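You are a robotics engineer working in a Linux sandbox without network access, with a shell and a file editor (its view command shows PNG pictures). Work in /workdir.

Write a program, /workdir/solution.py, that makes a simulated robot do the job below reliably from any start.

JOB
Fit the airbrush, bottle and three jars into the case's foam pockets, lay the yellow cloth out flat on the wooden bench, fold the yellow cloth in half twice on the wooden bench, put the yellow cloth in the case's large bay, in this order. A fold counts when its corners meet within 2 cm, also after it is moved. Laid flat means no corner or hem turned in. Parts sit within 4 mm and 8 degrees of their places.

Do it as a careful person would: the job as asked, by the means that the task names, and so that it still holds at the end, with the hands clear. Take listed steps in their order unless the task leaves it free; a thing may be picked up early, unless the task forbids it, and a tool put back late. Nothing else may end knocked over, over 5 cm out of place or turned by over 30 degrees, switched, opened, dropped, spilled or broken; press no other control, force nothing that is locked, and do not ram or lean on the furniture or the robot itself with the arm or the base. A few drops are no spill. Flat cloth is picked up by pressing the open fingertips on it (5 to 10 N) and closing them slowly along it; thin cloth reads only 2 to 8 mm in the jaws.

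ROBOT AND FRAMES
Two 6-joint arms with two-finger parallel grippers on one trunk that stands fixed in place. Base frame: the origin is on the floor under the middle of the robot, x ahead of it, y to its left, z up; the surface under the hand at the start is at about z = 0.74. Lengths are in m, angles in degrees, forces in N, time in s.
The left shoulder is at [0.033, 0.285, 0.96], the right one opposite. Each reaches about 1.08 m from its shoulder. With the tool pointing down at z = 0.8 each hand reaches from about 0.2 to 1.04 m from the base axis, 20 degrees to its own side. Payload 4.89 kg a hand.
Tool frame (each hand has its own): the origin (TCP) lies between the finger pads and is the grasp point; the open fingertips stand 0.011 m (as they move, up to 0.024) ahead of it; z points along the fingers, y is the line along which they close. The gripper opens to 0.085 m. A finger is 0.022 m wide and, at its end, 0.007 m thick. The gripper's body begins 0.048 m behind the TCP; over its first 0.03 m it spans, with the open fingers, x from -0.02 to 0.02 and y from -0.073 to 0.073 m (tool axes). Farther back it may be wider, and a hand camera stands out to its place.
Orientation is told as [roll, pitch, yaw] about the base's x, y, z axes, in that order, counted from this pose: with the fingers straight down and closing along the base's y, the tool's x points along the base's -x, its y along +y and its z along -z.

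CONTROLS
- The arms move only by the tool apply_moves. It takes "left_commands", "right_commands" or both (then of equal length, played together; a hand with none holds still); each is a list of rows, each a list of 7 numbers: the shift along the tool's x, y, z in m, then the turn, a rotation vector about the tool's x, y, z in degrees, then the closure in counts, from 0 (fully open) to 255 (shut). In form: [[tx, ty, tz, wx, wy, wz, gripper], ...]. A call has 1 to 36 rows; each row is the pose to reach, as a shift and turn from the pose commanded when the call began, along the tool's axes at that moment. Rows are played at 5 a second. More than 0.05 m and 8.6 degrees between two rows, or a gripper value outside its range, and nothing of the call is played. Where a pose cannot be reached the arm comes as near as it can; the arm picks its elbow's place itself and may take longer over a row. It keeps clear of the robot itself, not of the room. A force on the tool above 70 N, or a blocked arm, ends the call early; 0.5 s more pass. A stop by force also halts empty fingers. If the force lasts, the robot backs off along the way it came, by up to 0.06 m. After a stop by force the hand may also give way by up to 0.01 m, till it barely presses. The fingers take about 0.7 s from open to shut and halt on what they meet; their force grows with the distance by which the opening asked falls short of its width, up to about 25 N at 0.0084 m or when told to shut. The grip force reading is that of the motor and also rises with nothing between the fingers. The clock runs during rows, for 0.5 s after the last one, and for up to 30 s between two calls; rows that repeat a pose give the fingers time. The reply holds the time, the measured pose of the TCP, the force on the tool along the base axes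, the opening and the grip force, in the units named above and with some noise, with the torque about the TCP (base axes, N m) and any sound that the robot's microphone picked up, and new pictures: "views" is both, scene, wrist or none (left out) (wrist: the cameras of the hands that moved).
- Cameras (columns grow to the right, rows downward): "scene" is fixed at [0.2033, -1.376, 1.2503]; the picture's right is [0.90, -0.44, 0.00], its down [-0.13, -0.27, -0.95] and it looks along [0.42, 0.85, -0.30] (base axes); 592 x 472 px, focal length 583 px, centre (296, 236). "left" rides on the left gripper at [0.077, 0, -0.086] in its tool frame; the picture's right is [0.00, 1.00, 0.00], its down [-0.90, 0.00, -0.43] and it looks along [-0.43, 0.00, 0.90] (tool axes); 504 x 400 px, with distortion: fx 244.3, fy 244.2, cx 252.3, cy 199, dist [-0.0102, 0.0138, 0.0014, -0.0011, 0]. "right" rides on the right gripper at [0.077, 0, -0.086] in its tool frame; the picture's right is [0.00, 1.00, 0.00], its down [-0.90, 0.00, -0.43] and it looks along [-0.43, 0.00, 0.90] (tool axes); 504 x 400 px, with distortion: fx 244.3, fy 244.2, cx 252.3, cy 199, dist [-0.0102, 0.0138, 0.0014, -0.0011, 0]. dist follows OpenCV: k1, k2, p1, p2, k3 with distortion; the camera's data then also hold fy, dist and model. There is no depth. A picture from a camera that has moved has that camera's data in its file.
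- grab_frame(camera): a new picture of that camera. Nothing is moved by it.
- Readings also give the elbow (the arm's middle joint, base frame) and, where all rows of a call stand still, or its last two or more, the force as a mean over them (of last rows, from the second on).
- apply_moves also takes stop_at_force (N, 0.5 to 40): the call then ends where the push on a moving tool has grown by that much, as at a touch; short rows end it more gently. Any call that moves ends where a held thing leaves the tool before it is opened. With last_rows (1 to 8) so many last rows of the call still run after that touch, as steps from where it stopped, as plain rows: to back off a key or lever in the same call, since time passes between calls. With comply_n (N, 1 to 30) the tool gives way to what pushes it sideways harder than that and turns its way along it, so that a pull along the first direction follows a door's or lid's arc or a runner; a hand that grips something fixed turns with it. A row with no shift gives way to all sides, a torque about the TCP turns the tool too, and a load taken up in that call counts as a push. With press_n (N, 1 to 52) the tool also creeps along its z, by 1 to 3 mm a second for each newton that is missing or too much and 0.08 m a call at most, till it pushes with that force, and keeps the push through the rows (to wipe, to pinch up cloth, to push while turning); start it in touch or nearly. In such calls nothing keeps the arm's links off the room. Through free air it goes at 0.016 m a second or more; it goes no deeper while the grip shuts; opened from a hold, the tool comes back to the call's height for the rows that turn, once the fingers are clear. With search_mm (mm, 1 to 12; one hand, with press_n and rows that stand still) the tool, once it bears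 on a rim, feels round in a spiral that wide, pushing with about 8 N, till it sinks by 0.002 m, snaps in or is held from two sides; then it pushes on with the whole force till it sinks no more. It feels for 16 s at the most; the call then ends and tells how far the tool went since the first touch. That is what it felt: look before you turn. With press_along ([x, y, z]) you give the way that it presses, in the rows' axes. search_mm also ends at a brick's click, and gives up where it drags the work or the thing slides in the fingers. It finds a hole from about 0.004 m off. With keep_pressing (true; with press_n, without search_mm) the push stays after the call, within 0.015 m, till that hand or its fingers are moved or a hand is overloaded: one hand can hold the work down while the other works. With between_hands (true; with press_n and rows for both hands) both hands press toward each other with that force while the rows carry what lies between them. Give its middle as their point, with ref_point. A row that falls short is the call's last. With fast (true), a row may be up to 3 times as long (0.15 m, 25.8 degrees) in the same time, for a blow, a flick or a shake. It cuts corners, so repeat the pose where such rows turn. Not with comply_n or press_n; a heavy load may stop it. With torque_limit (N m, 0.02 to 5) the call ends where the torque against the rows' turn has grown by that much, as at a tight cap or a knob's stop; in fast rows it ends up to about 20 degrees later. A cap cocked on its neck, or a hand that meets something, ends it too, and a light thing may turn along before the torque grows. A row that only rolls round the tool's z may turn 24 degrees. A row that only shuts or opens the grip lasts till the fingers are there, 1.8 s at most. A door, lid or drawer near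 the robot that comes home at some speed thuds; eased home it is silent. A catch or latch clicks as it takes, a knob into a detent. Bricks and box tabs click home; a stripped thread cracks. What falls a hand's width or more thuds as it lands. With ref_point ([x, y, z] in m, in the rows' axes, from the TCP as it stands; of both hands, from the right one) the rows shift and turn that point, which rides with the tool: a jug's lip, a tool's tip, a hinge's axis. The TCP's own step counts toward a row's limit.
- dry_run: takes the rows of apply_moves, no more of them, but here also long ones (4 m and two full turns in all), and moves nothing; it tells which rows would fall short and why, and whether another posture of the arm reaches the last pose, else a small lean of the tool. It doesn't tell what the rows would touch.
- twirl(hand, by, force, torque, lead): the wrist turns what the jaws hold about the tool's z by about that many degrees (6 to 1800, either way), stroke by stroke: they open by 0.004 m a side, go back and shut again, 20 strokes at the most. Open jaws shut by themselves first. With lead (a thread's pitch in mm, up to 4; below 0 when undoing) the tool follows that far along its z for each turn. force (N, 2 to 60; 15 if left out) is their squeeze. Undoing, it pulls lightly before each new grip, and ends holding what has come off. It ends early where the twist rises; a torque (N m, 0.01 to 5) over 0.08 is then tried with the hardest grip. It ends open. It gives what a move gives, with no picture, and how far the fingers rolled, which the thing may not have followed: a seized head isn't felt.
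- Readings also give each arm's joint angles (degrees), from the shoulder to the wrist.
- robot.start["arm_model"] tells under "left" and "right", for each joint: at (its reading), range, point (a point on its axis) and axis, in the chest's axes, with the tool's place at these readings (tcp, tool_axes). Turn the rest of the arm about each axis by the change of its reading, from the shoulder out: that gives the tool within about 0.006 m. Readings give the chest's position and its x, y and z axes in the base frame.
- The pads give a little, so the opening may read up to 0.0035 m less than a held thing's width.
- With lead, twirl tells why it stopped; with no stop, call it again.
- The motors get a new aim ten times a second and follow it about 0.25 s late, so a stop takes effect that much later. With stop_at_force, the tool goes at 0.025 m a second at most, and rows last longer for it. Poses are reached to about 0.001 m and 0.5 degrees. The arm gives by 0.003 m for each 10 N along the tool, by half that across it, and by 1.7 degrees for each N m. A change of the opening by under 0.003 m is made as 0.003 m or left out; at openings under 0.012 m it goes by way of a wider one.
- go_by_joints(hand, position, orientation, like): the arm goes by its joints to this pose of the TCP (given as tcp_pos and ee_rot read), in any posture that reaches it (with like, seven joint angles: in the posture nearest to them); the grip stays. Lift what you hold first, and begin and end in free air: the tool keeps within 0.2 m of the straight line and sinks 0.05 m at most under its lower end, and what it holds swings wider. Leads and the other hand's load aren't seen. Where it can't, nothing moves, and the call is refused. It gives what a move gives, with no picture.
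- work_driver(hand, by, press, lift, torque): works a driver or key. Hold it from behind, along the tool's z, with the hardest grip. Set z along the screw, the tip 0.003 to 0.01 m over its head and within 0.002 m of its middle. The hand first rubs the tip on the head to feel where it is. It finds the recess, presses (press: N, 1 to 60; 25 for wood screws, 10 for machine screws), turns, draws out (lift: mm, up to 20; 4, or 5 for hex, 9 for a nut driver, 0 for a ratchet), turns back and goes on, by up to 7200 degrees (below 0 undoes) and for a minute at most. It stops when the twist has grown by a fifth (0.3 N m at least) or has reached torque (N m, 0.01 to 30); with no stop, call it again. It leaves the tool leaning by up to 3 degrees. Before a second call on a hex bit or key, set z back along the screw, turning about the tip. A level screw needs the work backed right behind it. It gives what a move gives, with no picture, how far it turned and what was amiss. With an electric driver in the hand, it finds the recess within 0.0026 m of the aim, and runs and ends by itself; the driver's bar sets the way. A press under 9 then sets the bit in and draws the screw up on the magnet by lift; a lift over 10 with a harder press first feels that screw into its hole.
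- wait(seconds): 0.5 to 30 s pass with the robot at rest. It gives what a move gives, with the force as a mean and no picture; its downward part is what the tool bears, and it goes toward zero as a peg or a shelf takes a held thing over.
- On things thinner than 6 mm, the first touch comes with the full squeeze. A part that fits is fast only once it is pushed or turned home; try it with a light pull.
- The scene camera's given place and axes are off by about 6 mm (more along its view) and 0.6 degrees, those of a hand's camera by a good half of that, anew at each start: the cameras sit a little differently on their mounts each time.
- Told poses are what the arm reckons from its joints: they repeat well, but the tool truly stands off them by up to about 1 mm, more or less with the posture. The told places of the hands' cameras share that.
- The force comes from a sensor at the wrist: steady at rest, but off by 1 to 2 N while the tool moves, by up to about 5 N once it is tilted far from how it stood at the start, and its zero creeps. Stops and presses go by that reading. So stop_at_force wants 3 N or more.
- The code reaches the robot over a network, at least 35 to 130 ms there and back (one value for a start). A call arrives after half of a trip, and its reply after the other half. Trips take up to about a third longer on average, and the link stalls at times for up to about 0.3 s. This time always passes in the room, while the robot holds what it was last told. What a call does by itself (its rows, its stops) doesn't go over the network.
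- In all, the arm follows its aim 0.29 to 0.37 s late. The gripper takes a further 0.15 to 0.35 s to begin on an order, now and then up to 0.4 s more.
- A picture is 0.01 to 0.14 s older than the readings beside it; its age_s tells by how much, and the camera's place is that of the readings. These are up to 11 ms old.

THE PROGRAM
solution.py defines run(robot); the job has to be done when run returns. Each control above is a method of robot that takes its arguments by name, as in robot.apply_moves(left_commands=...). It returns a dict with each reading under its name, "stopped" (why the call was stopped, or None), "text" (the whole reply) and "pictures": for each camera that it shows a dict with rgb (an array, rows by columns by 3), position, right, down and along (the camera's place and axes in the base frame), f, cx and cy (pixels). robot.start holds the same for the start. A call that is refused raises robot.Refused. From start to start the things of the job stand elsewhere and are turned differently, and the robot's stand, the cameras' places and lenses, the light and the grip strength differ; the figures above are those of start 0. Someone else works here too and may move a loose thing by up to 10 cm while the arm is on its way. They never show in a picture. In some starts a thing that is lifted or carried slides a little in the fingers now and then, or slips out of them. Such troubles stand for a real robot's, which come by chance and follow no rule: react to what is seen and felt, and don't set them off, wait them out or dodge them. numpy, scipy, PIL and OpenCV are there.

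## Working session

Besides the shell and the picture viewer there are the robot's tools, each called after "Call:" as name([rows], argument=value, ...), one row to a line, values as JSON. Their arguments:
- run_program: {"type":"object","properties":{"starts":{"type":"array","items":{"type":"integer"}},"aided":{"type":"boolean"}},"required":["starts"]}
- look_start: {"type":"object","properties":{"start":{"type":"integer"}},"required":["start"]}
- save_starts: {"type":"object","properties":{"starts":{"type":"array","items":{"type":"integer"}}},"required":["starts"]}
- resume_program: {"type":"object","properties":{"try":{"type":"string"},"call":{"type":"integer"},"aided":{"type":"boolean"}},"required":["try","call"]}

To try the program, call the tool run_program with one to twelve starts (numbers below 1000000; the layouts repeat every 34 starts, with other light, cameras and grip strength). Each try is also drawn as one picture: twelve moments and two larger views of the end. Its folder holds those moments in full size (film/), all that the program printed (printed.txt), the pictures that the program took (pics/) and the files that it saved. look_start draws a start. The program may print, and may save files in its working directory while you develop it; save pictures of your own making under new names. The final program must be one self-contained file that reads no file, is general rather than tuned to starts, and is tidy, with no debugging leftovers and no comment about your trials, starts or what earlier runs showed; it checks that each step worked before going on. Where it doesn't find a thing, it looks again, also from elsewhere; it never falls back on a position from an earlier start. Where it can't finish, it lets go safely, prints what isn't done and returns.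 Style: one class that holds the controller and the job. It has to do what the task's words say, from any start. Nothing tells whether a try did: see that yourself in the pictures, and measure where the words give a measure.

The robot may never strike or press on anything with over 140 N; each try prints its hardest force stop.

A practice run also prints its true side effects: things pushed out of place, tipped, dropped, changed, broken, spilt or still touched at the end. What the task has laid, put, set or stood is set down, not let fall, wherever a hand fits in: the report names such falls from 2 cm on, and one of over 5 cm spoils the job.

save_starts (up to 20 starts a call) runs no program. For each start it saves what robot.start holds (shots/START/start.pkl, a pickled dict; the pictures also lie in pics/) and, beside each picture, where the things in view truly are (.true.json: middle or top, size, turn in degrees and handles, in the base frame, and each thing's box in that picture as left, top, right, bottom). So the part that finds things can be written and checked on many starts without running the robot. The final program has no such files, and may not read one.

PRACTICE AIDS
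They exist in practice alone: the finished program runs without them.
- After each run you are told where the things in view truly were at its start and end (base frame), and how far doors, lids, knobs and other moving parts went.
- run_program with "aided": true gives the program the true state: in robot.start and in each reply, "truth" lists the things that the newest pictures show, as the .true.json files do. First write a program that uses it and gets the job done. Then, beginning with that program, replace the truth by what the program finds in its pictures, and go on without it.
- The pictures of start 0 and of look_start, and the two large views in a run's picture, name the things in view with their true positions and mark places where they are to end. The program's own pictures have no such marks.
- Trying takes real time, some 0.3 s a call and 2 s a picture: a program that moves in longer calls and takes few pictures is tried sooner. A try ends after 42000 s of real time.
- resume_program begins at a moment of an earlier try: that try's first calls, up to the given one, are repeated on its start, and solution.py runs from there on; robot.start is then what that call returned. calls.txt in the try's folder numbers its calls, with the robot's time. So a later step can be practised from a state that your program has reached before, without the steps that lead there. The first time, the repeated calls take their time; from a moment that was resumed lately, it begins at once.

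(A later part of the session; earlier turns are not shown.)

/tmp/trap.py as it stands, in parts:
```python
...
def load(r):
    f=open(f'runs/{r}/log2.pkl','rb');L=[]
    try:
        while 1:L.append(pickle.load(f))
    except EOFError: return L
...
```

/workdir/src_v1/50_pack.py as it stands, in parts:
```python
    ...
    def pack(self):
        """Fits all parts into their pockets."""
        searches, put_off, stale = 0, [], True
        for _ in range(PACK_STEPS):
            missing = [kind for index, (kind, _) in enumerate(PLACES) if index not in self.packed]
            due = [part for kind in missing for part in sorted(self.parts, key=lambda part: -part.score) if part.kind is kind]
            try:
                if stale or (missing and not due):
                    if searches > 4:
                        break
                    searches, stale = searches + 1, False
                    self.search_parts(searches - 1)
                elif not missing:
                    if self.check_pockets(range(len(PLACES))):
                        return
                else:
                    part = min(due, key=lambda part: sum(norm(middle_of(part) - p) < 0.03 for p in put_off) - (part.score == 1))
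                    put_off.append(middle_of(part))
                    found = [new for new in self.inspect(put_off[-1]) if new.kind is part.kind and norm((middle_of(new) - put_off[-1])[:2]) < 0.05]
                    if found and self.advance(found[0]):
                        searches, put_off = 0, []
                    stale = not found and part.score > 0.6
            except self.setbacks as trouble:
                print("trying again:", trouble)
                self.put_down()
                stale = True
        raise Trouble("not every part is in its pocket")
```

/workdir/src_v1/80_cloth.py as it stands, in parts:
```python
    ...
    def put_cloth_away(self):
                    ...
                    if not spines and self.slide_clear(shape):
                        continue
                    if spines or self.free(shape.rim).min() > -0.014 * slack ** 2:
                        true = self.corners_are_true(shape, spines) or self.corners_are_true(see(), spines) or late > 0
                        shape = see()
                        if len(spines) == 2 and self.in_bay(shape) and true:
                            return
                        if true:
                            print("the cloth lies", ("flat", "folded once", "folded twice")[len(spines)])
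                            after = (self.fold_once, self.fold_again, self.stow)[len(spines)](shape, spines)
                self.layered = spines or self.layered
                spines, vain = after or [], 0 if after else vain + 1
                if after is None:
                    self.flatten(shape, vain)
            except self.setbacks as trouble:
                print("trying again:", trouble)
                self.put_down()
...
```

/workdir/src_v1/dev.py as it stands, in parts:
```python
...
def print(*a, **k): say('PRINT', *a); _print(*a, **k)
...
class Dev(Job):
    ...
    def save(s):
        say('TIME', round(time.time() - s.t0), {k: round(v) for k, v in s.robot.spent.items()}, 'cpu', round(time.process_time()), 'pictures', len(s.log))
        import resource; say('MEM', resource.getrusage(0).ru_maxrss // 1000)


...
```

```bash
cd /workdir; for s in 24 25 26 27 28 29 30 31 32 33 179 189; do echo "== $s: $(tail -1 runs/066_start$s/calls.txt | cut -c1-60)"; cat runs/066_start$s/printed.txt | cut -c1-100 | uniq -c | sed 's/^ *//' | tr '\n' '|' | sed 's/the cloth lies //g; s/trying again/TA/g'; echo; done; ls runs/066_start27
```

```text
== 24: 1462 2925.3 s apply_moves
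1 flat|1 folded once|1 folded twice|2 flat|1 folded once|1 folded twice|1 TA: the case isn't where it was|2 folded twice|1 TA: the case isn't where it was|
== 25: 627 1114.8 s apply_moves
1 TA: the jar has moved|1 stopped, since not every part is in its pocket; not done: fitting the parts into their pockets, layi|
== 26: 728 1398.1 s apply_moves
1 flat|1 folded once|1 folded twice|
== 27: 1484 3026.8 s apply_moves
1 flat|1 folded once|1 folded twice|1 TA: the jaws missed the cloth|1 flat|1 folded once|1 folded twice|1 TA: the case isn't where it was|1 flat|1 folded once|1 flat|1 folded once|2 folded twice|1 TA: the case isn't where it was|
== 28: 1268 2442.4 s apply_moves
1 TA: the jaws missed the jar|1 flat|1 folded once|1 TA: the jaws missed the cloth|1 flat|1 folded once|2 folded twice|1 TA: the case isn't where it was|
== 29: 1595 3345.2 s apply_moves
1 TA: the jaws missed the jar|1 flat|1 folded once|1 folded twice|1 flat|1 folded once|1 folded twice|1 flat|1 folded once|1 folded twice|1 TA: the case isn't where it was|2 folded twice|1 TA: the case isn't where it was|
== 30: 1411 2973.4 s apply_moves
1 flat|1 folded once|1 flat|1 folded once|3 folded twice|1 TA: the case isn't where it was|
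== 31: 2717 5951.9 s apply_moves
1 flat|1 folded once|2 folded twice|1 flat|1 folded once|2 flat|1 folded once|2 folded twice|1 flat|1 folded once|1 flat|1 folded once|2 folded twice|1 stopped, since the cloth isn't folded in the bay; not done: laying out, folding and stowing the clot|
== 32: 1137 2181.4 s apply_moves
1 TA: the bottle was lost on the way|2 TA: the jar was lost on the way|1 flat|1 folded once|1 folded twice|1 TA: the case isn't where it was|1 flat|1 folded once|2 folded twice|1 TA: the case isn't where it was|
== 33: 985 1913.5 s apply_moves
1 TA: no free corner of the cloth was to be had|1 flat|1 folded once|2 folded twice|1 flat|1 folded once|1 folded twice|
== 179: 493 780.2 s apply_moves
1 TA: the airbrush was lost on the way|1 TA: the jar was lost on the way|1 stopped, since not every part is in its pocket; not done: fitting the parts into their pockets, layi|
== 189: 2730 5629.4 s apply_moves
2 flat|1 folded once|1 TA: the hanging cloth isn't to be seen|1 flat|1 folded once|1 flat|1 folded once|1 folded twice|1 flat|1 folded once|1 folded twice|2 flat|1 folded once|1 folded twice|1 flat|2 folded once|1 folded twice|
calls.txt
film
film.png
pics
printed.txt
solution.py
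```

View /workdir/runs/066_start27/film.png

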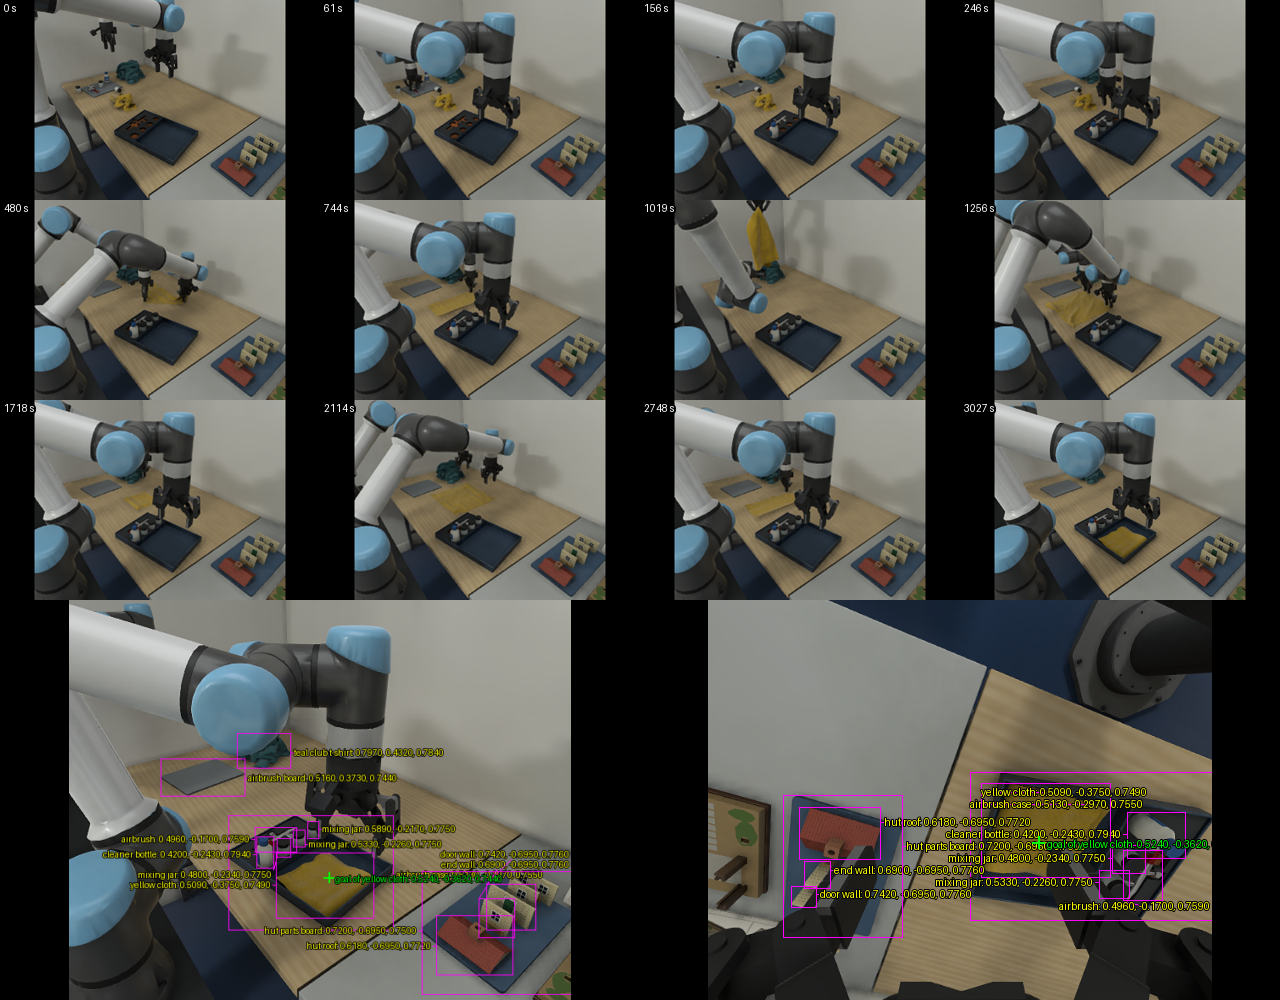

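```bash
cd /workdir; cat src/30_motion.py src/40_look.py; sed -n 1,140p src/75_lay.py
```

```text
    # ------------------------------------------------------------------ motion

    def pose(self, hand):
        return np.array(self.reading[hand + "_tcp_pos"], float), tool(*self.reading[hand + "_ee_rot"])

    def opening(self, hand):
        return float(self.reading[hand + "_gripper_width"])

    def force(self, hand):
        return np.array(self.reading[hand + "_ft_force"], float)

    def between(self, hand, start, end):
        """The straight way from one pose to another, rolling the wrist the way that its range allows."""
        (p0, R0), (p1, R1) = start, end
        local = R0.T @ R1
        axis = np.cross(UP, local[:, 2])
        swing = unit(axis) * np.degrees(np.arctan2(norm(axis), local[2, 2]))
        twist = heading((Rotation.from_rotvec(-swing, degrees=True).as_matrix() @ local)[:, 0])
        place = lambda t, roll: (p0 + t * (p1 - p0),
                                 R0 @ Rotation.from_rotvec(t * swing, degrees=True).as_matrix() @ turn(UP, t * roll))
        postures = [self.posture(hand, *place(t, twist)) for t in np.linspace(0, 1, 9)]
        rolls = np.array([q.joints[5] for q in postures if q is not None])
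        if len(rolls) > 1:
            extra = (rolls[-1] - rolls[0]) - wrap(np.diff(rolls)).sum()
            twist += 360.0 * round(extra / 360.0) * self.arms[hand].sign[5]
        return (lambda t: place(t, twist)), norm(p1 - p0), norm(swing), abs(twist)

    def plan(self, targets, speed, turn_speed=38.0):
        """Poses, row by row, that take the hands through their waypoints together, easing in and out."""
        legs = {}
        for hand, points in targets.items():
            points = [self.pose(hand)] + list(points)
            legs[hand] = [self.between(hand, a, b) for a, b in zip(points, points[1:])]
        count = max(len(leg) for leg in legs.values())
        lasts = [max(max(leg[k][1] / speed, np.hypot(leg[k][2], leg[k][3]) / turn_speed, 1e-4)
                     for leg in legs.values() if k < len(leg)) for k in range(count)]
        ends = np.concatenate([[0], np.cumsum(lasts)])
        steps = int(np.ceil(ends[-1] * 5))
        pace = np.array([0.5] + [1.0] * (steps - 1) + [0.5, 0.15]) if steps > 1 else np.array([0.8, 0.2])
        rows = {hand: [] for hand in targets}
        for moment in np.cumsum(pace) / pace.sum() * ends[-1]:
            k = int(min(np.searchsorted(ends, moment, side="right") - 1, count - 1))
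            for hand, leg in legs.items():
                rows[hand].append(leg[k][0](min((moment - ends[k]) / lasts[k], 1.0)) if k < len(leg) else leg[-1][0](1.0))
        return rows

    def play(self, poses, closures=None, **options):
        """Plays rows of absolute poses; True where all of them were played."""
        total = len(next(iter(poses.values())))
        calls = int(np.ceil(total / 36))
        origin = {hand: self.pose(hand) for hand in poses}
        for chunk in np.array_split(np.arange(total), calls):
            commands = {}
            for hand, rows in poses.items():
                p0, R0 = origin[hand]
                grips = (closures or {}).get(hand) or [self.closure[hand]] * total
                commands[hand + "_commands"] = [
                    [*map(float, R0.T @ (rows[k][0] - p0)),
                     *map(float, Rotation.from_matrix(R0.T @ rows[k][1]).as_rotvec(degrees=True)), int(grips[k])]
                    for k in chunk]
                origin[hand] = rows[chunk[-1]]
                self.closure[hand] = int(grips[chunk[-1]])
            reply = self.robot.apply_moves(**commands, **options)
            self.reading.update(reply)
            if reply["stopped"] or "out of reach" in reply["text"]:
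                return False
        return True

    def play_pressing(self, poses, force, closures=None, **options):
        """Plays rows while pushing down with a force, counted from what the sensors read in free air."""
        drift = np.clip(np.mean([self.unladen[hand] for hand in poses]), -2.5, 6)
        return self.play(poses, closures, press_n=float(force + drift), **options)

    def move(self, targets, speed=0.22, opening=None, turn_speed=38.0, **options):
        """Takes each hand in targets through its list of poses; the jaws go to the opening on the way."""
        if opening is not None:
            for hand in targets:
                self.closure[hand] = self.counts(opening)
        return self.play(self.plan(targets, speed, turn_speed), **options)

    def through(self, steps, **options):
        """Takes the hands through steps, each of which has a pose for every one of them."""
        return self.move(per_hand(steps), **options)

    def hurry(self, targets, **options):
        """A brisk move, for empty hands in free air."""
        return self.move(targets, speed=0.38, turn_speed=70.0, fast=True, **options)

    def travel(self, goals, brisk=False, **options):
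        """Takes the hands to their goals by the first of a few ways that keeps clear of everything."""
        raised = lambda pose, z: (at_height(pose[0], max(pose[0][2], self.top + z)), pose[1])
        ways = [[{hand: [goal] for hand, goal in goals.items()}]]
        for z in (0.18, 0.3):
            ways.append([{hand: [raised(self.pose(hand), z), raised(goal, z), goal] for hand, goal in goals.items()}])
        ways.append([{hand: [raised(self.pose(hand), 0.18), self.park(hand), raised(goal, 0.18), goal]
                      for hand, goal in goals.items()}])
        best = None
        for way in ways:
            least = self.leeway(self.plan(way[0], 0.22))
            if best is None or least > best[0] + 0.003:
                best = (least, way[0])
            if least > 0.012:
                break
        return self.hurry(best[1], **options) if brisk else self.move(best[1], **options)

    def park(self, hand):
        x, y, yaw = {"left": (0.42, 0.42, -45), "right": (0.4, -0.56, 20)}[hand]
        return np.array([x, y, self.top + 0.28]), tool(yaw=yaw)

    @staticmethod
    def side(hand):
        return 1 if hand == "left" else -1

    def idle(self):
        return [hand for hand in HANDS if hand != self.holding]

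    def others_parked(self, poses):
        """The poses, and the parking place for an idle hand that has none."""
        return {**{hand: self.park(hand) for hand in self.idle()}, **poses}

    def come(self, poses, opening):
        """Brings empty hands to their poses from above."""
        self.rise(self.idle())
        self.closure.update({hand: self.counts(opening) for hand in poses})
        over = {hand: (at_height(p, max(p[2], self.top + CLEAR_HEIGHT)), R) for hand, (p, R) in poses.items()}
        self.travel(self.others_parked(over), brisk=True)
        if any(over[hand][0][2] > poses[hand][0][2] + 0.001 for hand in poses):
            self.move({hand: [pose] for hand, pose in poses.items()}, speed=0.09)
        self.unladen.update({hand: self.force(hand)[2] for hand, (_, R) in poses.items() if R[2, 2] < -0.98})

    def rise(self, hands):
        """Takes hands straight up, till they are clear of all that is on the bench."""
        low = [hand for hand in hands if self.pose(hand)[0][2] < self.top + CLEAR_HEIGHT - 0.005]
        if low:
            self.move({hand: [(at_height(self.pose(hand)[0], self.top + CLEAR_HEIGHT), self.pose(hand)[1])] for hand in low}, speed=0.15)

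    def go(self, hand, p=None, R=None, **options):
        here, axes = self.pose(hand)
        return self.move({hand: [(here if p is None else np.asarray(p, float), axes if R is None else R)]}, **options)

    def shift(self, hands, by, **options):
        return self.move({hand: [(self.pose(hand)[0] + by, self.pose(hand)[1])] for hand in hands}, **options)

    @staticmethod
    def counts(opening):
        return int(round(np.clip(255 * (1 - opening / FULL_OPENING), 0, 255)))

    def jaws(self, hands, opening, rows=1, **options):
        """Takes the jaws to an opening, over so many rows."""
        closures = {hand: [round(c) for c in np.linspace(self.closure[hand], self.counts(opening), rows + 1)[1:]]
                    for hand in hands}
        return self.play({hand: [self.pose(hand)] * rows for hand in hands}, closures, **options)

    def put_down(self):
        """Sets down whatever the hands hold, where they are, and takes them clear."""
        self.rest()
        hands = [hand for hand in HANDS if self.closure[hand] == 255 and self.opening(hand) > HOLDS_CLOTH]
        down_to = lambda z: {hand: [(at_height(self.pose(hand)[0], min(self.pose(hand)[0][2], self.top + z)), self.pose(hand)[1])] for hand in hands}
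        if hands:
            self.move(down_to(0.17), speed=0.12)
            self.move(down_to(FINGER_REACH + 0.004), speed=0.025, stop_at_force=5)
            self.jaws(hands, max(map(self.opening, hands)) + 0.025, rows=3)
        self.holding = None
        self.rise(HANDS)

    def rest(self, seconds=0.5):
        self.reading.update(self.robot.wait(seconds=seconds))

    # ------------------------------------------------------------------ looking

    def look(self, camera):
        """A new view, with the camera's place corrected and the robot marked as hiding what is behind it."""
        self.rest()
        view = remounted(as_view(self.robot.grab_frame(camera=camera)["pictures"][camera]), self.mount[camera])
        round_one = np.vstack([RING[::3], 0.7 * (RING[::3] + UP), 0.7 * (RING[::3] - UP), UP, -UP])
        for hand in HANDS:
            p, R = self.pose(hand)
            hide(view, [p + body @ R.T for body in gripper_bodies(self.opening(hand))])
            balls = self.outline(hand, p, R, margin=-2.0)
            if hand != camera and balls is not None:
                hide(view, [ball[:3] + 1.15 * ball[3] * round_one for ball in balls[:-3]])
        return add_colours(view, self.wood[camera]) if camera in self.wood else view

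    def sweep(self, stops, height):
        """Views from both hands' cameras; each stop gives how far ahead they stand and how far to the side each does."""
        self.rise(HANDS)
        views = []
        for x, *sides in stops:
            self.travel({hand: (np.array([x, min(y, self.bench.left - 0.16), self.top + height]), tool()) for hand, y in zip(HANDS, sides)},
                        brisk=True, opening=FULL_OPENING)
            views += [self.look(hand) for hand in HANDS]
        return views

    def calibrate(self):
        """Finds how the hands' cameras sit on their mounts, and how they show the wood."""
        told = [in_tool_axes(as_view(self.robot.start["pictures"][hand]), self.pose(hand)) for hand in HANDS]
        views = self.sweep(SURVEY_STOPS[:0:-1], SURVEY_HEIGHT)
        for k, hand in enumerate(HANDS):
            self.mount[hand] = mount_error([told[k]] + [Record(**{**vars(told[k]), "rgb": view.rgb}) for view in views[k::2]])[0]
            self.wood[hand] = wood_colour(views[k::2], self.top)
        self.wood["scene"] = wood_colour([self.look("scene")], self.top)

    def survey(self):
        """Maps the bench and the larger things on it; gives the views."""
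        views = self.sweep(SURVEY_STOPS, SURVEY_HEIGHT)
        self.bench = find_bench(views, self.top)
        grid = self.bench.grid
        wood = np.nan_to_num(from_above(views, lambda view: tinted(view, "wood"), self.top, grid)) > 0.55
        self.bench.bare = MAP_STEP * ndimage.distance_transform_edt(np.pad(closed(wood, 1), 1))[1:-1, 1:-1]
        self.heap = find_heap(views, yellow, self.top, 0.075, grid)
        found = {"board": find_board(views, self.top, grid),
                 "shirt": find_heap(views, lambda view: tinted(view, "teal"), self.top, 0.052, grid)}
        self.boxes.update({name: box for name, box in found.items() if box})
        self.cloth_at = at_height(self.heap.middle, self.top) if self.heap else None
        guess = spot_case(views, self.top, grid)
        if guess is not None:
            self.note_case(views, guess, [(6, 4, 2, 2)])
        self.homes = {**{name: box.middle for name, box in self.boxes.items()}, **self.homes}
        return views

    def note_case(self, views, guess, tries, covering=()):
        """Measures the case's place, given a guess, leaving out what parts cover; False where the views don't show it there."""
        frame = lambda x, y, yaw: (np.array([x, y, self.top]), turn(UP, yaw))
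        parts = [*covering, *(seated(index, frame(*guess)) for index in self.packed)]
        views = [Record(**{**vars(view), "seen": view.seen.copy()}) for view in views]
        for view in views:
            hide(view, [body for part in parts for body in part_bodies(part)])
        (x, y, yaw), share = max((fit_case(views, self.top, guess, reaches) for reaches in tries), key=lambda fit: fit[1])
        if share > CASE_SHARE:
            self.case = frame(x, y, yaw)
            self.boxes["case"] = box_at((x, y), yaw, CASE_SIZE, self.top + CASE_SIZE[2])
            self.note_packed(self.packed)
        return share > CASE_SHARE

    def check_case(self, views, covering=()):
        """Measures the case anew in close views."""
        return self.note_case(views, [*self.case[0][:2], heading(self.case[1][:, 0])], [(3, 2, 2), (6, 3, 2), (12, 6, 3, 2)], covering)

    def over(self, point, height, aheads, unlike=()):
        """The idle hand that looks at a point best, and its poses for that, with the fingers so far beyond the point.

        The camera is kept off the sides from which it has looked already."""
        best = None
        for lean, hand, yaw in itertools.product((0, 14, 26), self.idle(), range(-180, 180, 30)):
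            frame = at_height(point, self.top), turn(np.cross(UP, [0.3, 0, 0] - at_height(point, 0)), lean)
            poses = [placed(frame, ((height - self.top + 0.001 * lean) * UP + ahead * toward(yaw), tool(yaw=yaw))) for ahead in aheads]
            gap = min(min(self.room(hand, *pose), self.apart(self.others_parked({hand: pose}))) for pose in poses)
            merit = (min(gap, 0.015) - 3e-4 * lean - 0.004 * norm(point - self.arms[hand].base)
                     - 1e-5 * degrees_between(poses[0][1][:, 0], self.pose(hand)[1][:, 0])
                     - 0.006 * sum(degrees_between(poses[0][1][:, 0], side) < 75 for side in unlike))
            if best is None or merit > best[0]:
                best = (merit, gap, hand, poses)
        if best[1] < 0:
            raise Trouble("a place is out of the cameras' reach")
        return best[2:]

    def close_up(self, point, height):
        hand, poses = self.over(point, height, (0.06, -0.04))
        self.come({hand: poses[0]}, FULL_OPENING)
        views = [self.look(hand)]
        self.move({hand: poses[1:]}, speed=0.12)
        return views + [self.look(hand)]

    def see_cloth(self, height=0.41, looks=3):
        """The cloth's outline, from as many views as it takes to show all of it."""
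        views, sides = [], []
        for _ in range(looks):
            hand, (pose,) = self.over(self.cloth_at, self.top + height, (-0.01,), sides)
            self.come({hand: pose}, FULL_OPENING)
            views.append(self.look(hand))
            sides.append(pose[1][:, 0])
            shape = cloth_shape(views, self.ground(self.cloth_at, -0.004) + 0.002, self.cloth_at)
            if shape is None or shape.sure.mean() < 0.1:
                self.cloth_at = None
                raise Trouble("the cloth isn't where it was")
            self.cloth_at = at_height(shape.middle, self.top)
            if shape.sure.all():
                break
        return shape

    # ------------------------------------------------------------------ pinching and laying

    def footing(self, place, R, opening):
        """The pose in which jaws that come down at a place meet something, and how far a fingertip is off the ground then."""
        swept = [(x, y, finger_reach(opening)) for x in (-0.011, 0, 0.011) for y in np.linspace(-opening / 2, opening / 2, 11)]
        points = at_height(place, 0) + np.vstack([finger_points(opening), swept]) @ R.T
        boxes = [box for name, box in self.boxes.items() if name not in ("case", "shirt")] + case_boxes(self.case)
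        z = max(self.top - points[:, 2].min(), *((box.top - points[:, 2])[outside(box, points) < 0.003].max(initial=0) for box in boxes))
        fingertips = place + np.outer([1, -1], R[:, 1]) * (opening + 0.007) / 2
        return (at_height(place, z), R), z - finger_reach(opening) - self.ground(fingertips).min()

    def grip_choices(self, places, opening, uneven=0.001):
        """Poses for hands that close along given directions at given places, the roomiest first."""
        found = []
        for flips in itertools.product((-90, 90), repeat=len(places)):
            feet = {hand: self.footing(p, tool(yaw=heading(closing) + flip), opening) for (hand, (p, closing)), flip in zip(places.items(), flips)}
            if all(off < uneven for _, off in feet.values()):
                grips = {hand: pose for hand, (pose, _) in feet.items()}
                between = self.apart(self.others_parked(grips))
                if min(between, *(self.room(hand, *lifted(grips[hand], z), margin=2.0) for hand in grips for z in (0, 0.13))) > 0.004:
                    roll = sum(max(abs(self.posture(hand, *grips[hand]).joints[5]) - 100, 0) for hand in grips)
                    found.append((min(between, 0.1) - 0.001 * roll, grips))
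        return [grips for _, grips in sorted(found, key=lambda entry: -entry[0])]

    def stands(self, places, out, opening):
        """Ways for the hands to stand with one pad at each place and the other farther out; each as places and upright axes."""
        return [{hand: (places[hand], R) for hand, (_, R) in grips.items()}
                for grips in self.grip_choices({hand: (p + opening / 2 * out, out) for hand, p in places.items()}, opening)]

    def edge_poses(self, stands, out, height, lean, opening=0.0):
        """The poses of hands that lean toward out, their inner pads' ends so high over their stands."""
        return {hand: on_edge(at_height(p, self.ground(p) + height), R, out, lean, opening) for hand, (p, R) in stands.items()}

    def press(self, hands, force):
        self.play_pressing({hand: [self.pose(hand)] * 6 for hand in hands}, force)

    def touch_down(self, grips, opening, force, glides=None):
        """Sets open fingertips on the cloth; with glides they come so far close over it, and push over what stands up there."""
        starts = {hand: (p - (glides or {}).get(hand, 0.0), R) for hand, (p, R) in grips.items()}
        self.come(moved(starts, 0.025 * UP), opening)
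        self.through([moved(starts, 0.006 * UP)], speed=0.025, stop_at_force=6)
        if glides:
            self.through([moved(grips, 0.005 * UP)], speed=0.05)
        self.press(grips, force)

    def rub(self, shifts, openings, force, rows):
        """Takes the jaws from one opening to another and each hand along by its shift, with the fingertips pressed down all the while."""
        shares = np.clip(np.arange(rows + 2) / rows, 0, 1)
        widths = np.interp(shares, [0, 1], openings)
        ways = [(t, finger_reach(openings[0]) - finger_reach(width)) for t, width in zip(shares, widths)]
        rows = {hand: [backed((self.pose(hand)[0] + t * shift, self.pose(hand)[1]), -sink) for t, sink in ways[:1] + ways[:-1]]
                for hand, shift in shifts.items()}
        self.play_pressing(rows, force, {hand: [self.counts(width) for width in widths] for hand in shifts})

    def pinch(self, grips, opening, force=8):
        """Pinches the lying cloth and lifts it a little; False where a hand has got none."""
        self.touch_down(grips, opening, force)
        self.rub(dict.fromkeys(grips, 0.0), (opening, 0.0), force, 10)
        self.shift(list(grips), 0.025 * UP, speed=0.06)
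        return all(HOLDS_CLOTH < self.opening(hand) < 0.014 for hand in grips)

    def scoop(self, stands, out, layers):
        """One finger pins the folded cloth while the other comes in along the bench under its edge; False where it gets other layers."""
        widths = np.interp(np.arange(12), [0, 10], [layers.opening, 0])
        leans = np.minimum(np.degrees(np.arcsin(layers.thick / (widths + 0.007))), layers.lean)
        steps = [self.edge_poses(stands, out, layers.thick, lean, width) for lean, width in zip(leans, widths)]
        self.touch_down(steps[0], layers.opening, layers.force)
        rows = {hand: [(step[hand][0] + self.pose(hand)[0] - steps[0][hand][0], step[hand][1]) for step in steps[:1] + steps[:-1]] for hand in stands}
        self.play_pressing(rows, layers.force, {hand: [self.counts(width) for width in widths] for hand in stands})
        self.shift(list(stands), 0.02 * UP, speed=0.06)
        return all(layers.held[0] < self.opening(hand) < layers.held[1] for hand in stands)

    def unscoop(self, stands, out, wide):
        """Sets scooped cloth down; the inner finger pins it while the other draws out from under its edge."""
        self.through([self.edge_poses(stands, out, 0.008, 0)], speed=0.05)
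        self.press(stands, 4)
        self.rub(dict.fromkeys(stands, wide / 2 * out), (0.0, wide), 4, 6)
        self.rise(stands)

    def pat(self, place, out, slide):
        """Presses the curled edge of folded cloth flat, with open jaws that slide toward out as they come down on it."""
        hands = sorted(HANDS, key=lambda hand: norm(self.pose(hand)[0] - place))
        for grips in [grips for hand in hands for grips in self.grip_choices({hand: (place, np.cross(UP, out))}, PAT_OPENING, 0.009)][:1]:
            self.come(moved(grips, 0.035 * UP - slide * out), PAT_OPENING)
            self.through([moved(grips, 0.025 * UP - slide * out), moved(grips, 0.007 * UP)], speed=0.04)
            self.press(grips, 6)
            self.rise(grips)

    def feel(self, hand, foot, slide=0.0, glide=0.004):
        """Brings shut fingers down on a place, sliding there so high over the ground, and presses; gives the height at which they rest."""
        p, R = foot
        way = [at_height(self.pose(hand)[0], p[2] + 0.02), p - slide + 0.02 * UP, p - 0.7 * slide + glide * UP, p + glide * UP]
        self.move({hand: [(point, R) for point in way]}, speed=0.08)
        self.press([hand], 4)
        return self.pose(hand)[0][2]

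    def plan_feel(self, corner, a, b):
        """A hand and its poses for feeling a corner: on bare ground beside it, on all of it, and on its tip; or None."""
        for hand, (u, v) in itertools.product(sorted(HANDS, key=lambda hand: abs(norm(corner - self.arms[hand].base) - 0.6)), ((a, b), (b, a))):
            place = lambda over: corner + (0.007 - over[0]) * u + (0.011 - over[1]) * v
            for grips in self.grip_choices({hand: (place(WHOLE_CORNER), u)}, 0.0):
                p, R = grips[hand]
                poses = lambda overs: [(at_height(place(over), p[2]), R) for over in overs if place(over)[0] > self.bench.near
                                       and self.footing(place(over), R, 0.0)[0][0][2] < p[2] + 0.001
                                       and self.leeway_through([{hand: (at_height(place(over), p[2]), R)}]) > 0]
                bare, tips = poses([(-0.009, 0.03), (0.03, -0.009), (-0.009, 0.09), (0.09, -0.009)]), poses(CORNER_TIPS)
                if bare and tips and poses([(0.06, 0.06)]):
                    return Record(hand=hand, bare=bare[0], whole=(p, R), tips=tips)
        return None

    def land(self, hands, back=0.0):
        """Lowers shut fingers onto the cloth that they hold, moving back over the last of the way."""
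        ways = {}
        for hand in hands:
            p, R = self.pose(hand)
            z = self.ground(p, 0.012) + FINGER_REACH + 0.005
            ways[hand] = [(at_height(p, min(p[2], z + 0.026)), R), (at_height(p + back, z), R)]
        self.move(ways, speed=0.05)

    def unpinch(self, hands):
        """Undoes a pinch that went wrong."""
        self.land(hands)
        self.press(hands, 5)
        self.rub(dict.fromkeys(hands, 0.0), (0.0, PINCH), 5, 4)
        self.rise(hands)

    def smooth_out(self, out):
        """Sets the held hem down so that it isn't turned in, draws out the slack behind it, and strokes it flat."""
        self.land(HANDS, -0.025 * out)
        self.shift(HANDS, 0.055 * out, speed=0.08)
        self.press(HANDS, 5)
        self.press(HANDS, 13)
        self.rub(dict.fromkeys(HANDS, 0.031 * out), (0.0, 0.062), 13, 9)
        self.rise(HANDS)

    def release(self, hands, out):
        """Lets the laid cloth go, the hands moving toward out so that the fingers behind don't rub over it."""
        share, opening = np.linspace(0, 1, 5)[[1, 2, 3, 4, 4]], 0.044
        self.play({hand: [(self.pose(hand)[0] + t * opening / 2 * out, self.pose(hand)[1]) for t in share] for hand in hands},
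                  {hand: [self.counts(min(1.5 * t, 1) * opening) for t in share] for hand in hands})
```

```bash
cd /workdir; tail -130 runs/066_start28/calls.txt | awk '{printf "%s:%s:%s ", $1,$2,substr($4,1,5)}'; echo; ls runs/066_start28/pics | grep png | sort -n | tail -30 | tr '\n' ' '; head -3 runs/066_start28/calls.txt; cat runs/066_start28/pics/$(ls runs/066_start28/pics | grep json | sort -n | tail -1)
```

```text
1139:2230.1:apply 1140:2233.5:apply 1141:2235.4:apply 1142:2237.9:apply 1143:2240.2:apply 1144:2242.5:apply 1145:2244.4:apply 1146:2246.5:apply 1147:2248.3:apply 1148:2249.3:wait 1149:2249.4:grab_ 1150:2252.2:apply 1151:2254.7:apply 1152:2256.2:apply 1153:2258.1:apply 1154:2260.2:apply 1155:2262.1:apply 1156:2264.2:apply 1157:2266.1:apply 1158:2268.3:apply 1159:2270.0:apply 1160:2271.1:wait 1161:2271.2:grab_ 1162:2273.8:apply 1163:2274.9:wait 1164:2274.9:grab_ 1165:2277.1:apply 1166:2278.1:wait 1167:2278.2:grab_ 1168:2280.6:apply 1169:2282.8:apply 1170:2284.8:apply 1171:2286.6:apply 1172:2290.1:apply 1173:2291.6:apply 1174:2294.9:apply 1175:2299.8:apply 1176:2303.3:apply 1177:2305.0:apply 1178:2306.9:apply 1179:2309.2:apply 1180:2311.3:apply 1181:2313.1:apply 1182:2314.2:wait 1183:2314.4:grab_ 1184:2316.2:apply 1185:2318.5:apply 1186:2320.4:apply 1187:2322.3:apply 1188:2325.0:apply 1189:2327.0:apply 1190:2328.7:apply 1191:2329.8:wait 1192:2329.8:grab_ 1193:2331.6:apply 1194:2333.9:apply 1195:2335.9:apply 1196:2337.8:apply 1197:2340.4:apply 1198:2342.4:apply 1199:2344.1:apply 1200:2345.2:wait 1201:2345.3:grab_ 1202:2347.1:apply 1203:2349.4:apply 1204:2350.9:apply 1205:2352.8:apply 1206:2354.9:apply 1207:2356.8:apply 1208:2358.9:apply 1209:2360.7:apply 1210:2361.7:wait 1211:2361.8:grab_ 1212:2363.6:apply 1213:2365.9:apply 1214:2367.4:apply 1215:2369.3:apply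 1216:2371.4:apply 1217:2373.3:apply 1218:2375.4:apply 1219:2377.3:apply 1220:2379.2:apply 1221:2381.0:apply 1222:2382.0:wait 1223:2382.1:grab_ 1224:2384.0:apply 1225:2385.1:wait 1226:2385.1:grab_ 1227:2387.2:apply 1228:2388.3:wait 1229:2388.4:grab_ 1230:2389.5:wait 1231:2391.6:apply 1232:2392.6:wait 1233:2392.7:grab_ 1234:2393.8:wait 1235:2393.8:grab_ 1236:2395.6:apply 1237:2396.7:wait 1238:2396.7:grab_ 1239:2397.8:wait 1240:2397.9:grab_ 1241:2399.6:apply 1242:2400.7:wait 1243:2400.7:grab_ 1244:2401.8:wait 1245:2401.8:grab_ 1246:2405.1:apply 1247:2406.2:wait 1248:2406.3:grab_ 1249:2408.1:apply 1250:2410.4:apply 1251:2411.9:apply 1252:2413.8:apply 1253:2415.9:apply 1254:2417.8:apply 1255:2419.9:apply 1256:2421.8:apply 1257:2423.8:apply 1258:2425.5:apply 1259:2426.6:wait 1260:2426.6:grab_ 1261:2428.7:apply 1262:2429.8:wait 1263:2429.8:grab_ 1264:2432.0:apply 1265:2433.1:wait 1266:2433.1:grab_ 1267:2440.2:wait 1268:2442.4:apply 
1076_left.png 1086_left.png 1110_left.png 1113_right.png 1124_left.png 1133_left.png 1164_left.png 1179_left.png 1200_left.png 1217_right.png 1230_left.png 1233_right.png 1236_right.png 1252_right.png 1261_right.png 1270_right.png 1280_right.png 1292_right.png 1295_right.png 1298_right.png 1303_left.png 1305_right.png 1308_left.png 1310_right.png 1313_left.png 1315_right.png 1318_right.png 1330_right.png 1333_right.png 1336_right.png 1 1.7 s apply_moves
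2 2.8 s wait
3 2.8 s grab_frame
{"position": [0.4851, -0.3021, 0.9767], "right": [-0.0035, 1.0, -0.0012], "down": [0.9038, 0.0037, 0.4279], "along": [0.4279, 0.0003, -0.9038], "f": 244.3, "cx": 252.3, "cy": 199.0, "fy": 244.2, "dist": [-0.0102, 0.0138, 0.0014, -0.0011, 0], "model": "radial", "age_s": 0.039}
```

```bash
cd /workdir; cat > tools/mont.py <<'E'
import sys,glob,os
from PIL import Image,ImageDraw
run,lo,hi=sys.argv[1],int(sys.argv[2]),int(sys.argv[3]); cols=int(sys.argv[4]) if len(sys.argv)>4 else 4; sc=float(sys.argv[5]) if len(sys.argv)>5 else 0.75
fs=sorted(((int(os.path.basename(f).split('_')[0]),f) for f in glob.glob(f'runs/{run}/pics/*.png')))
fs=[(n,f) for n,f in fs if lo<=n<=hi][:20]
w,h=int(504*sc),int(400*sc)
im=Image.new('RGB',(w*cols,h*((len(fs)+cols-1)//cols)))
for k,(n,f) in enumerate(fs):
    a=Image.open(f).convert('RGB').resize((w,h)); ImageDraw.Draw(a).text((3,3),os.path.basename(f),fill=(255,255,0)); im.paste(a,(k%cols*w,k//cols*h))
im.save('v/a.png')
E
rm -f v/a.png; python3 tools/mont.py 066_start28 1200 1303
```

```text
(no output)
```

View /workdir/v/a.png

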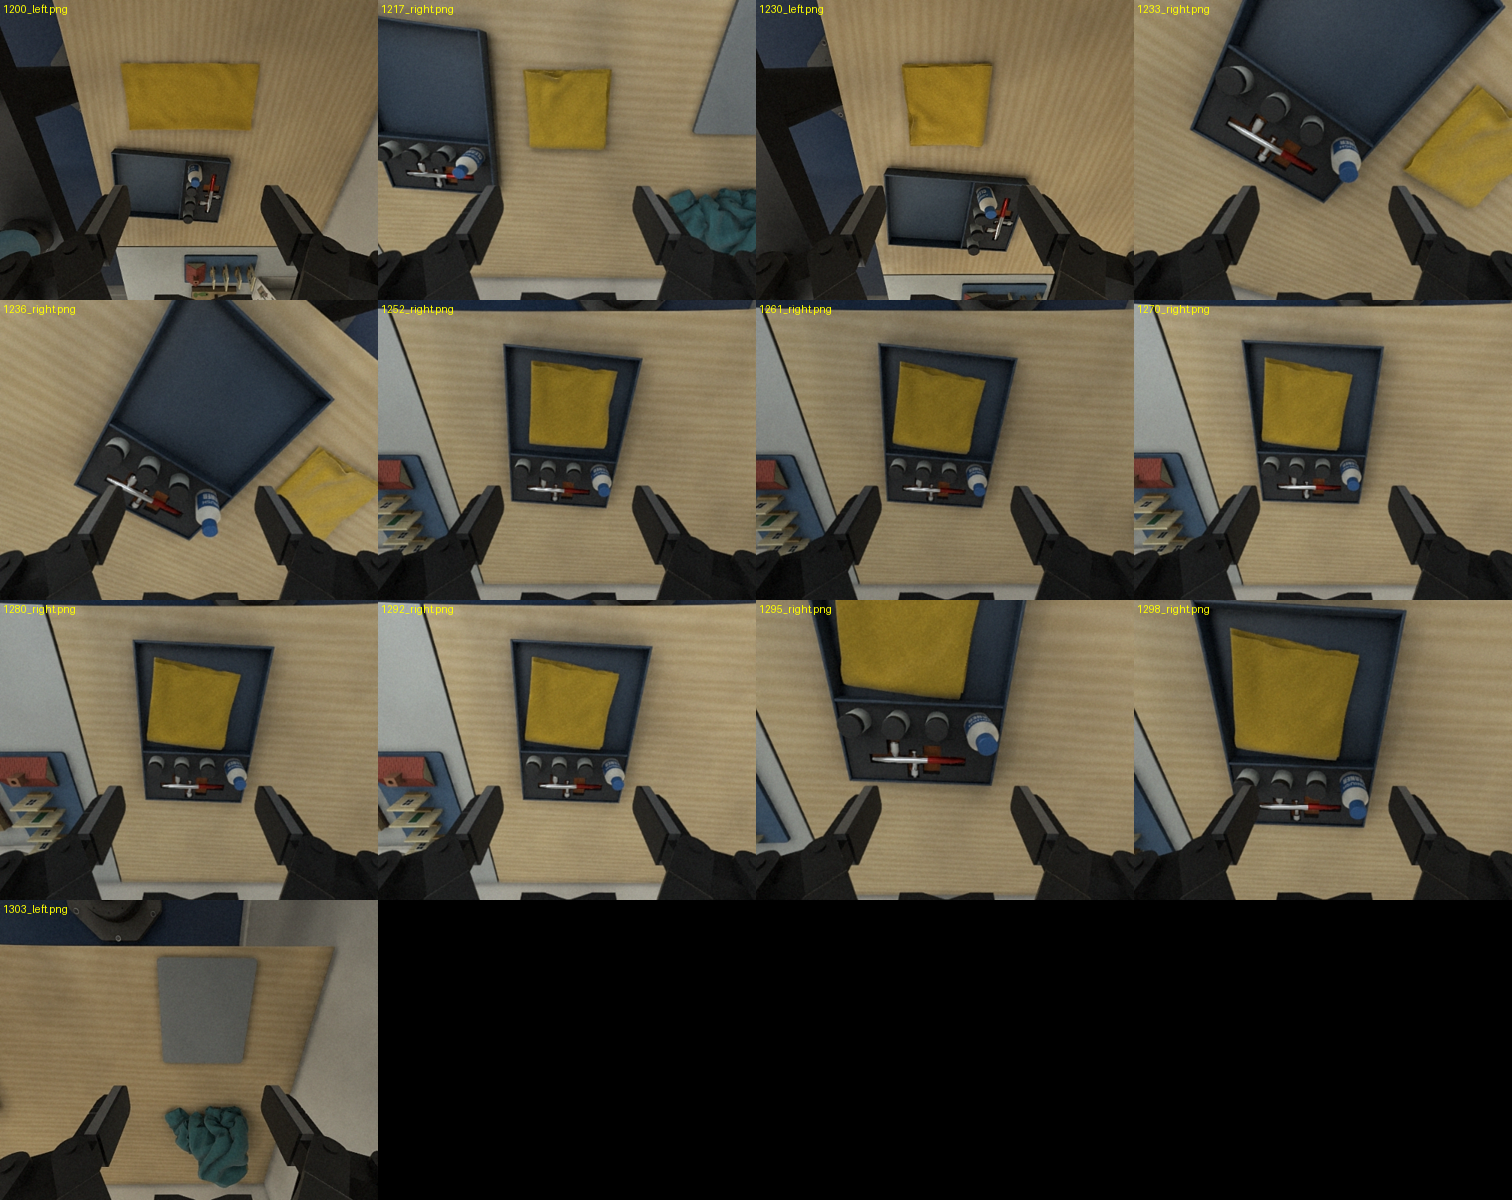

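```bash
cd /workdir; cat > tools/casetrack.py <<'E'
import sys,glob,os,json,importlib.util,numpy as np
from PIL import Image
spec=importlib.util.spec_from_file_location('s','final_v1.py'); S=importlib.util.module_from_spec(spec); spec.loader.exec_module(S)
run=sys.argv[1]
fs=sorted(((int(os.path.basename(f).split('_')[0]),f) for f in glob.glob(f'runs/{run}/pics/*.json')))
out=[]
for n,f in fs:
    d=json.load(open(f)); 
    if 'scene' in f: continue
    p=np.array(d['position']); al=np.array(d['along']); 
    out.append(f"{n}{f[-9:-5][0] if 'left' in f else 'r'}:{p[2]-0.74-0.086:.2f}")
print(' '.join(out))
E
timeout 60 python3 tools/casetrack.py 066_start31 | tr ' ' '\n' | grep -E ':0\.(19|20|21|29|30|31)' | tr '\n' ' '; sed -n 1,160p src/00_head.py | grep -n -A14 "def finger_points\|^CASE\|^BAY"; grep -n -A12 "def case_boxes" src/*.py; grep -n -B1 -A12 "def finger_points" src/*.py
```

```text
0l:0.31 523l:0.30 535r:0.30 538r:0.20 541r:0.20 558r:0.30 567r:0.30 577r:0.30 589r:0.30 592r:0.20 595r:0.20 1043l:0.30 1871r:0.30 1883r:0.30 1887r:0.20 1890r:0.20 1906r:0.30 1915r:0.30 1924r:0.30 1936r:0.30 1939r:0.20 1942r:0.20 2175r:0.30 2472l:0.30 2488r:0.30 2504r:0.30 2507r:0.20 2510r:0.20 2526r:0.30 2535r:0.30 2544r:0.30 2560r:0.30 2576r:0.30 2580r:0.20 2583r:0.20 2786r:0.20 2789r:0.20 2798r:0.20 2801r:0.20 35:CASE_SIZE = (0.2386, 0.3426, 0.0315)
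36:BAY_MIDDLE, BAY_SIZE = np.array([0.0, 0.066, 0.004]), (0.232, 0.204)
37-FOAM_TOP, POCKET_FLOOR = 0.0245, 0.0135
38-ROUND_POCKETS = [(0.0838, -0.0677, 0.0199), (0.0239, -0.0657, 0.0164), (-0.0319, -0.0657, 0.0164), (-0.0877, -0.0657, 0.0164)]
39-AIRBRUSH_POCKET = np.array([
40-    (-81.7, -138), (-81.7, -121.2), (-52.7, -121.2), (-52.7, -95.8), (-33.1, -95.8), (-33.1, -121.2), (-18.6, -121.2),
41-    (-18.6, -111.4), (-7, -111.4), (-7, -121.2), (3.1, -121.2), (3.1, -103.7), (30.8, -103.7), (30.8, -121.2),
42-    (71.8, -121.2), (71.8, -138), (30.8, -138), (30.8, -155.5), (3.1, -155.5), (3.1, -138), (-3, -138), (-3, -163.5),
43-    (-22.9, -163.5), (-22.9, -138)]) / 1000
44-
45:CASE_SHARE = 0.32
46-PACK_STEPS = 26
47-
48-CLOTH_SIDE = 0.33
49-HANG_HEIGHT = 0.52
50-HOLDS_CLOTH = 0.0007
51-LAYER = 0.00108
52-# Patience with the cloth: steps, seconds in which nothing doubtful is let pass, and seconds after those.
53-CLOTH_STEPS, STRICT_TIME, SPARE_TIME = 190, 4400, 800
54-PINCH = 0.05
55-HEM_IN, SIDE_IN, STRIP_IN, FOLD_IN = 0.014, 0.016, 0.006, 0.022
56-# Scooping up the edge of folded cloth: how far in the inner finger pins it, the jaws' opening, how high that finger stands
57-# over the outer one, the greatest lean, the push, and the openings at which the jaws hold the layers wanted.
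58-TOP_LAYER = Record(inset=0.041, opening=0.049, thick=0.0003, lean=8, force=10, held=(HOLDS_CLOTH, 0.003))
59-TWO_LAYERS = Record(inset=0.041, opening=0.049, thick=0.002, lean=8, force=10, held=(0.002, 0.016))
src/08_things.py:69:def case_boxes(frame):
src/08_things.py-70-    """The case's floor, foam and walls."""
src/08_things.py-71-    wide, long, high = CASE_SIZE
src/08_things.py-72-    split = BAY_MIDDLE[1] - BAY_SIZE[1] / 2
src/08_things.py-73-    pieces = [(0, 0, wide, long, BAY_MIDDLE[2]), (0, (split - long / 2) / 2, wide, split + long / 2, FOAM_TOP)]
src/08_things.py-74-    pieces += [(0, y, wide, 0.004, high) for y in (0.002 - long / 2, split - 0.002, long / 2 - 0.002)]
src/08_things.py-75-    pieces += [(x, 0, 0.004, long, high) for x in (0.002 - wide / 2, wide / 2 - 0.002)]
src/08_things.py-76-    p, R = frame
src/08_things.py-77-    return [box_at(p + R @ [x, y, 0], heading(R[:, 0]), size, p[2] + top) for x, y, *size, top in pieces]
src/08_things.py-78-
src/08_things.py-79-
src/08_things.py-80-def case_outline(eye):
src/08_things.py-81-    """The edges, seen from the eye, where the case meets the bench and the foam meets the pockets' floors."""
src/06_colour.py-57-
src/06_colour.py:58:def finger_points(opening):
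src/06_colour.py-59-    """Points spread over the fingers and their links, in tool axes."""
src/06_colour.py-60-    sections = [(0, 0.011, 0.007), (0.012, 0.011, 0.009), (0.025, 0.011, 0.013), (0.036, 0.011, 0.016), (0.046, 0.019, 0.03), (0.06, 0.019, 0.033)]
src/06_colour.py-61-    return np.array([(x, side * (opening / 2 + y), finger_reach(opening) - back) for back, wide, thick in sections
src/06_colour.py-62-                     for x in (-wide, 0, wide) for y in (0, thick / 2, thick) for side in (1, -1)])
src/06_colour.py-63-
src/06_colour.py-64-
src/06_colour.py-65-def disc(radius):
src/06_colour.py-66-    return cv2.getStructuringElement(cv2.MORPH_ELLIPSE, (2 * radius + 1, 2 * radius + 1))
src/06_colour.py-67-
src/06_colour.py-68-
src/06_colour.py-69-def opened(mask, radius):
src/06_colour.py-70-    return cv2.morphologyEx(mask.astype(np.uint8), cv2.MORPH_OPEN, disc(radius)) > 0
```

```bash
cd /workdir; cat > tools/mont.py <<'E'
import sys,glob,os
from PIL import Image,ImageDraw
cols=int(sys.argv[1]); sc=float(sys.argv[2]); fs=[]
for spec in sys.argv[3:]:
    run,rs=spec.split(':')
    run=run if '_' in run else '066_start'+run
    al=sorted(((int(os.path.basename(f).split('_')[0]),f) for f in glob.glob(f'runs/{run}/pics/*.png')))
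    for r in rs.split(','):
        lo,hi=(map(int,r.split('-')) if '-' in r else (int(r),int(r)))
        fs+=[(run,f) for n,f in al if lo<=n<=hi]
fs=fs[:30]
w,h=int(504*sc),int(400*sc)
im=Image.new('RGB',(w*cols,h*((len(fs)+cols-1)//cols)))
for k,(run,f) in enumerate(fs):
    a=Image.open(f).convert('RGB').resize((w,h)); ImageDraw.Draw(a).text((3,3),run[9:]+' '+os.path.basename(f),fill=(255,255,0)); im.paste(a,(k%cols*w,k//cols*h))
im.save('v/a.png')
E
rm -f v/a.png; python3 tools/mont.py 4 0.8 31:558-595,1906-1936,2526-2576
```

```text
(no output)
```

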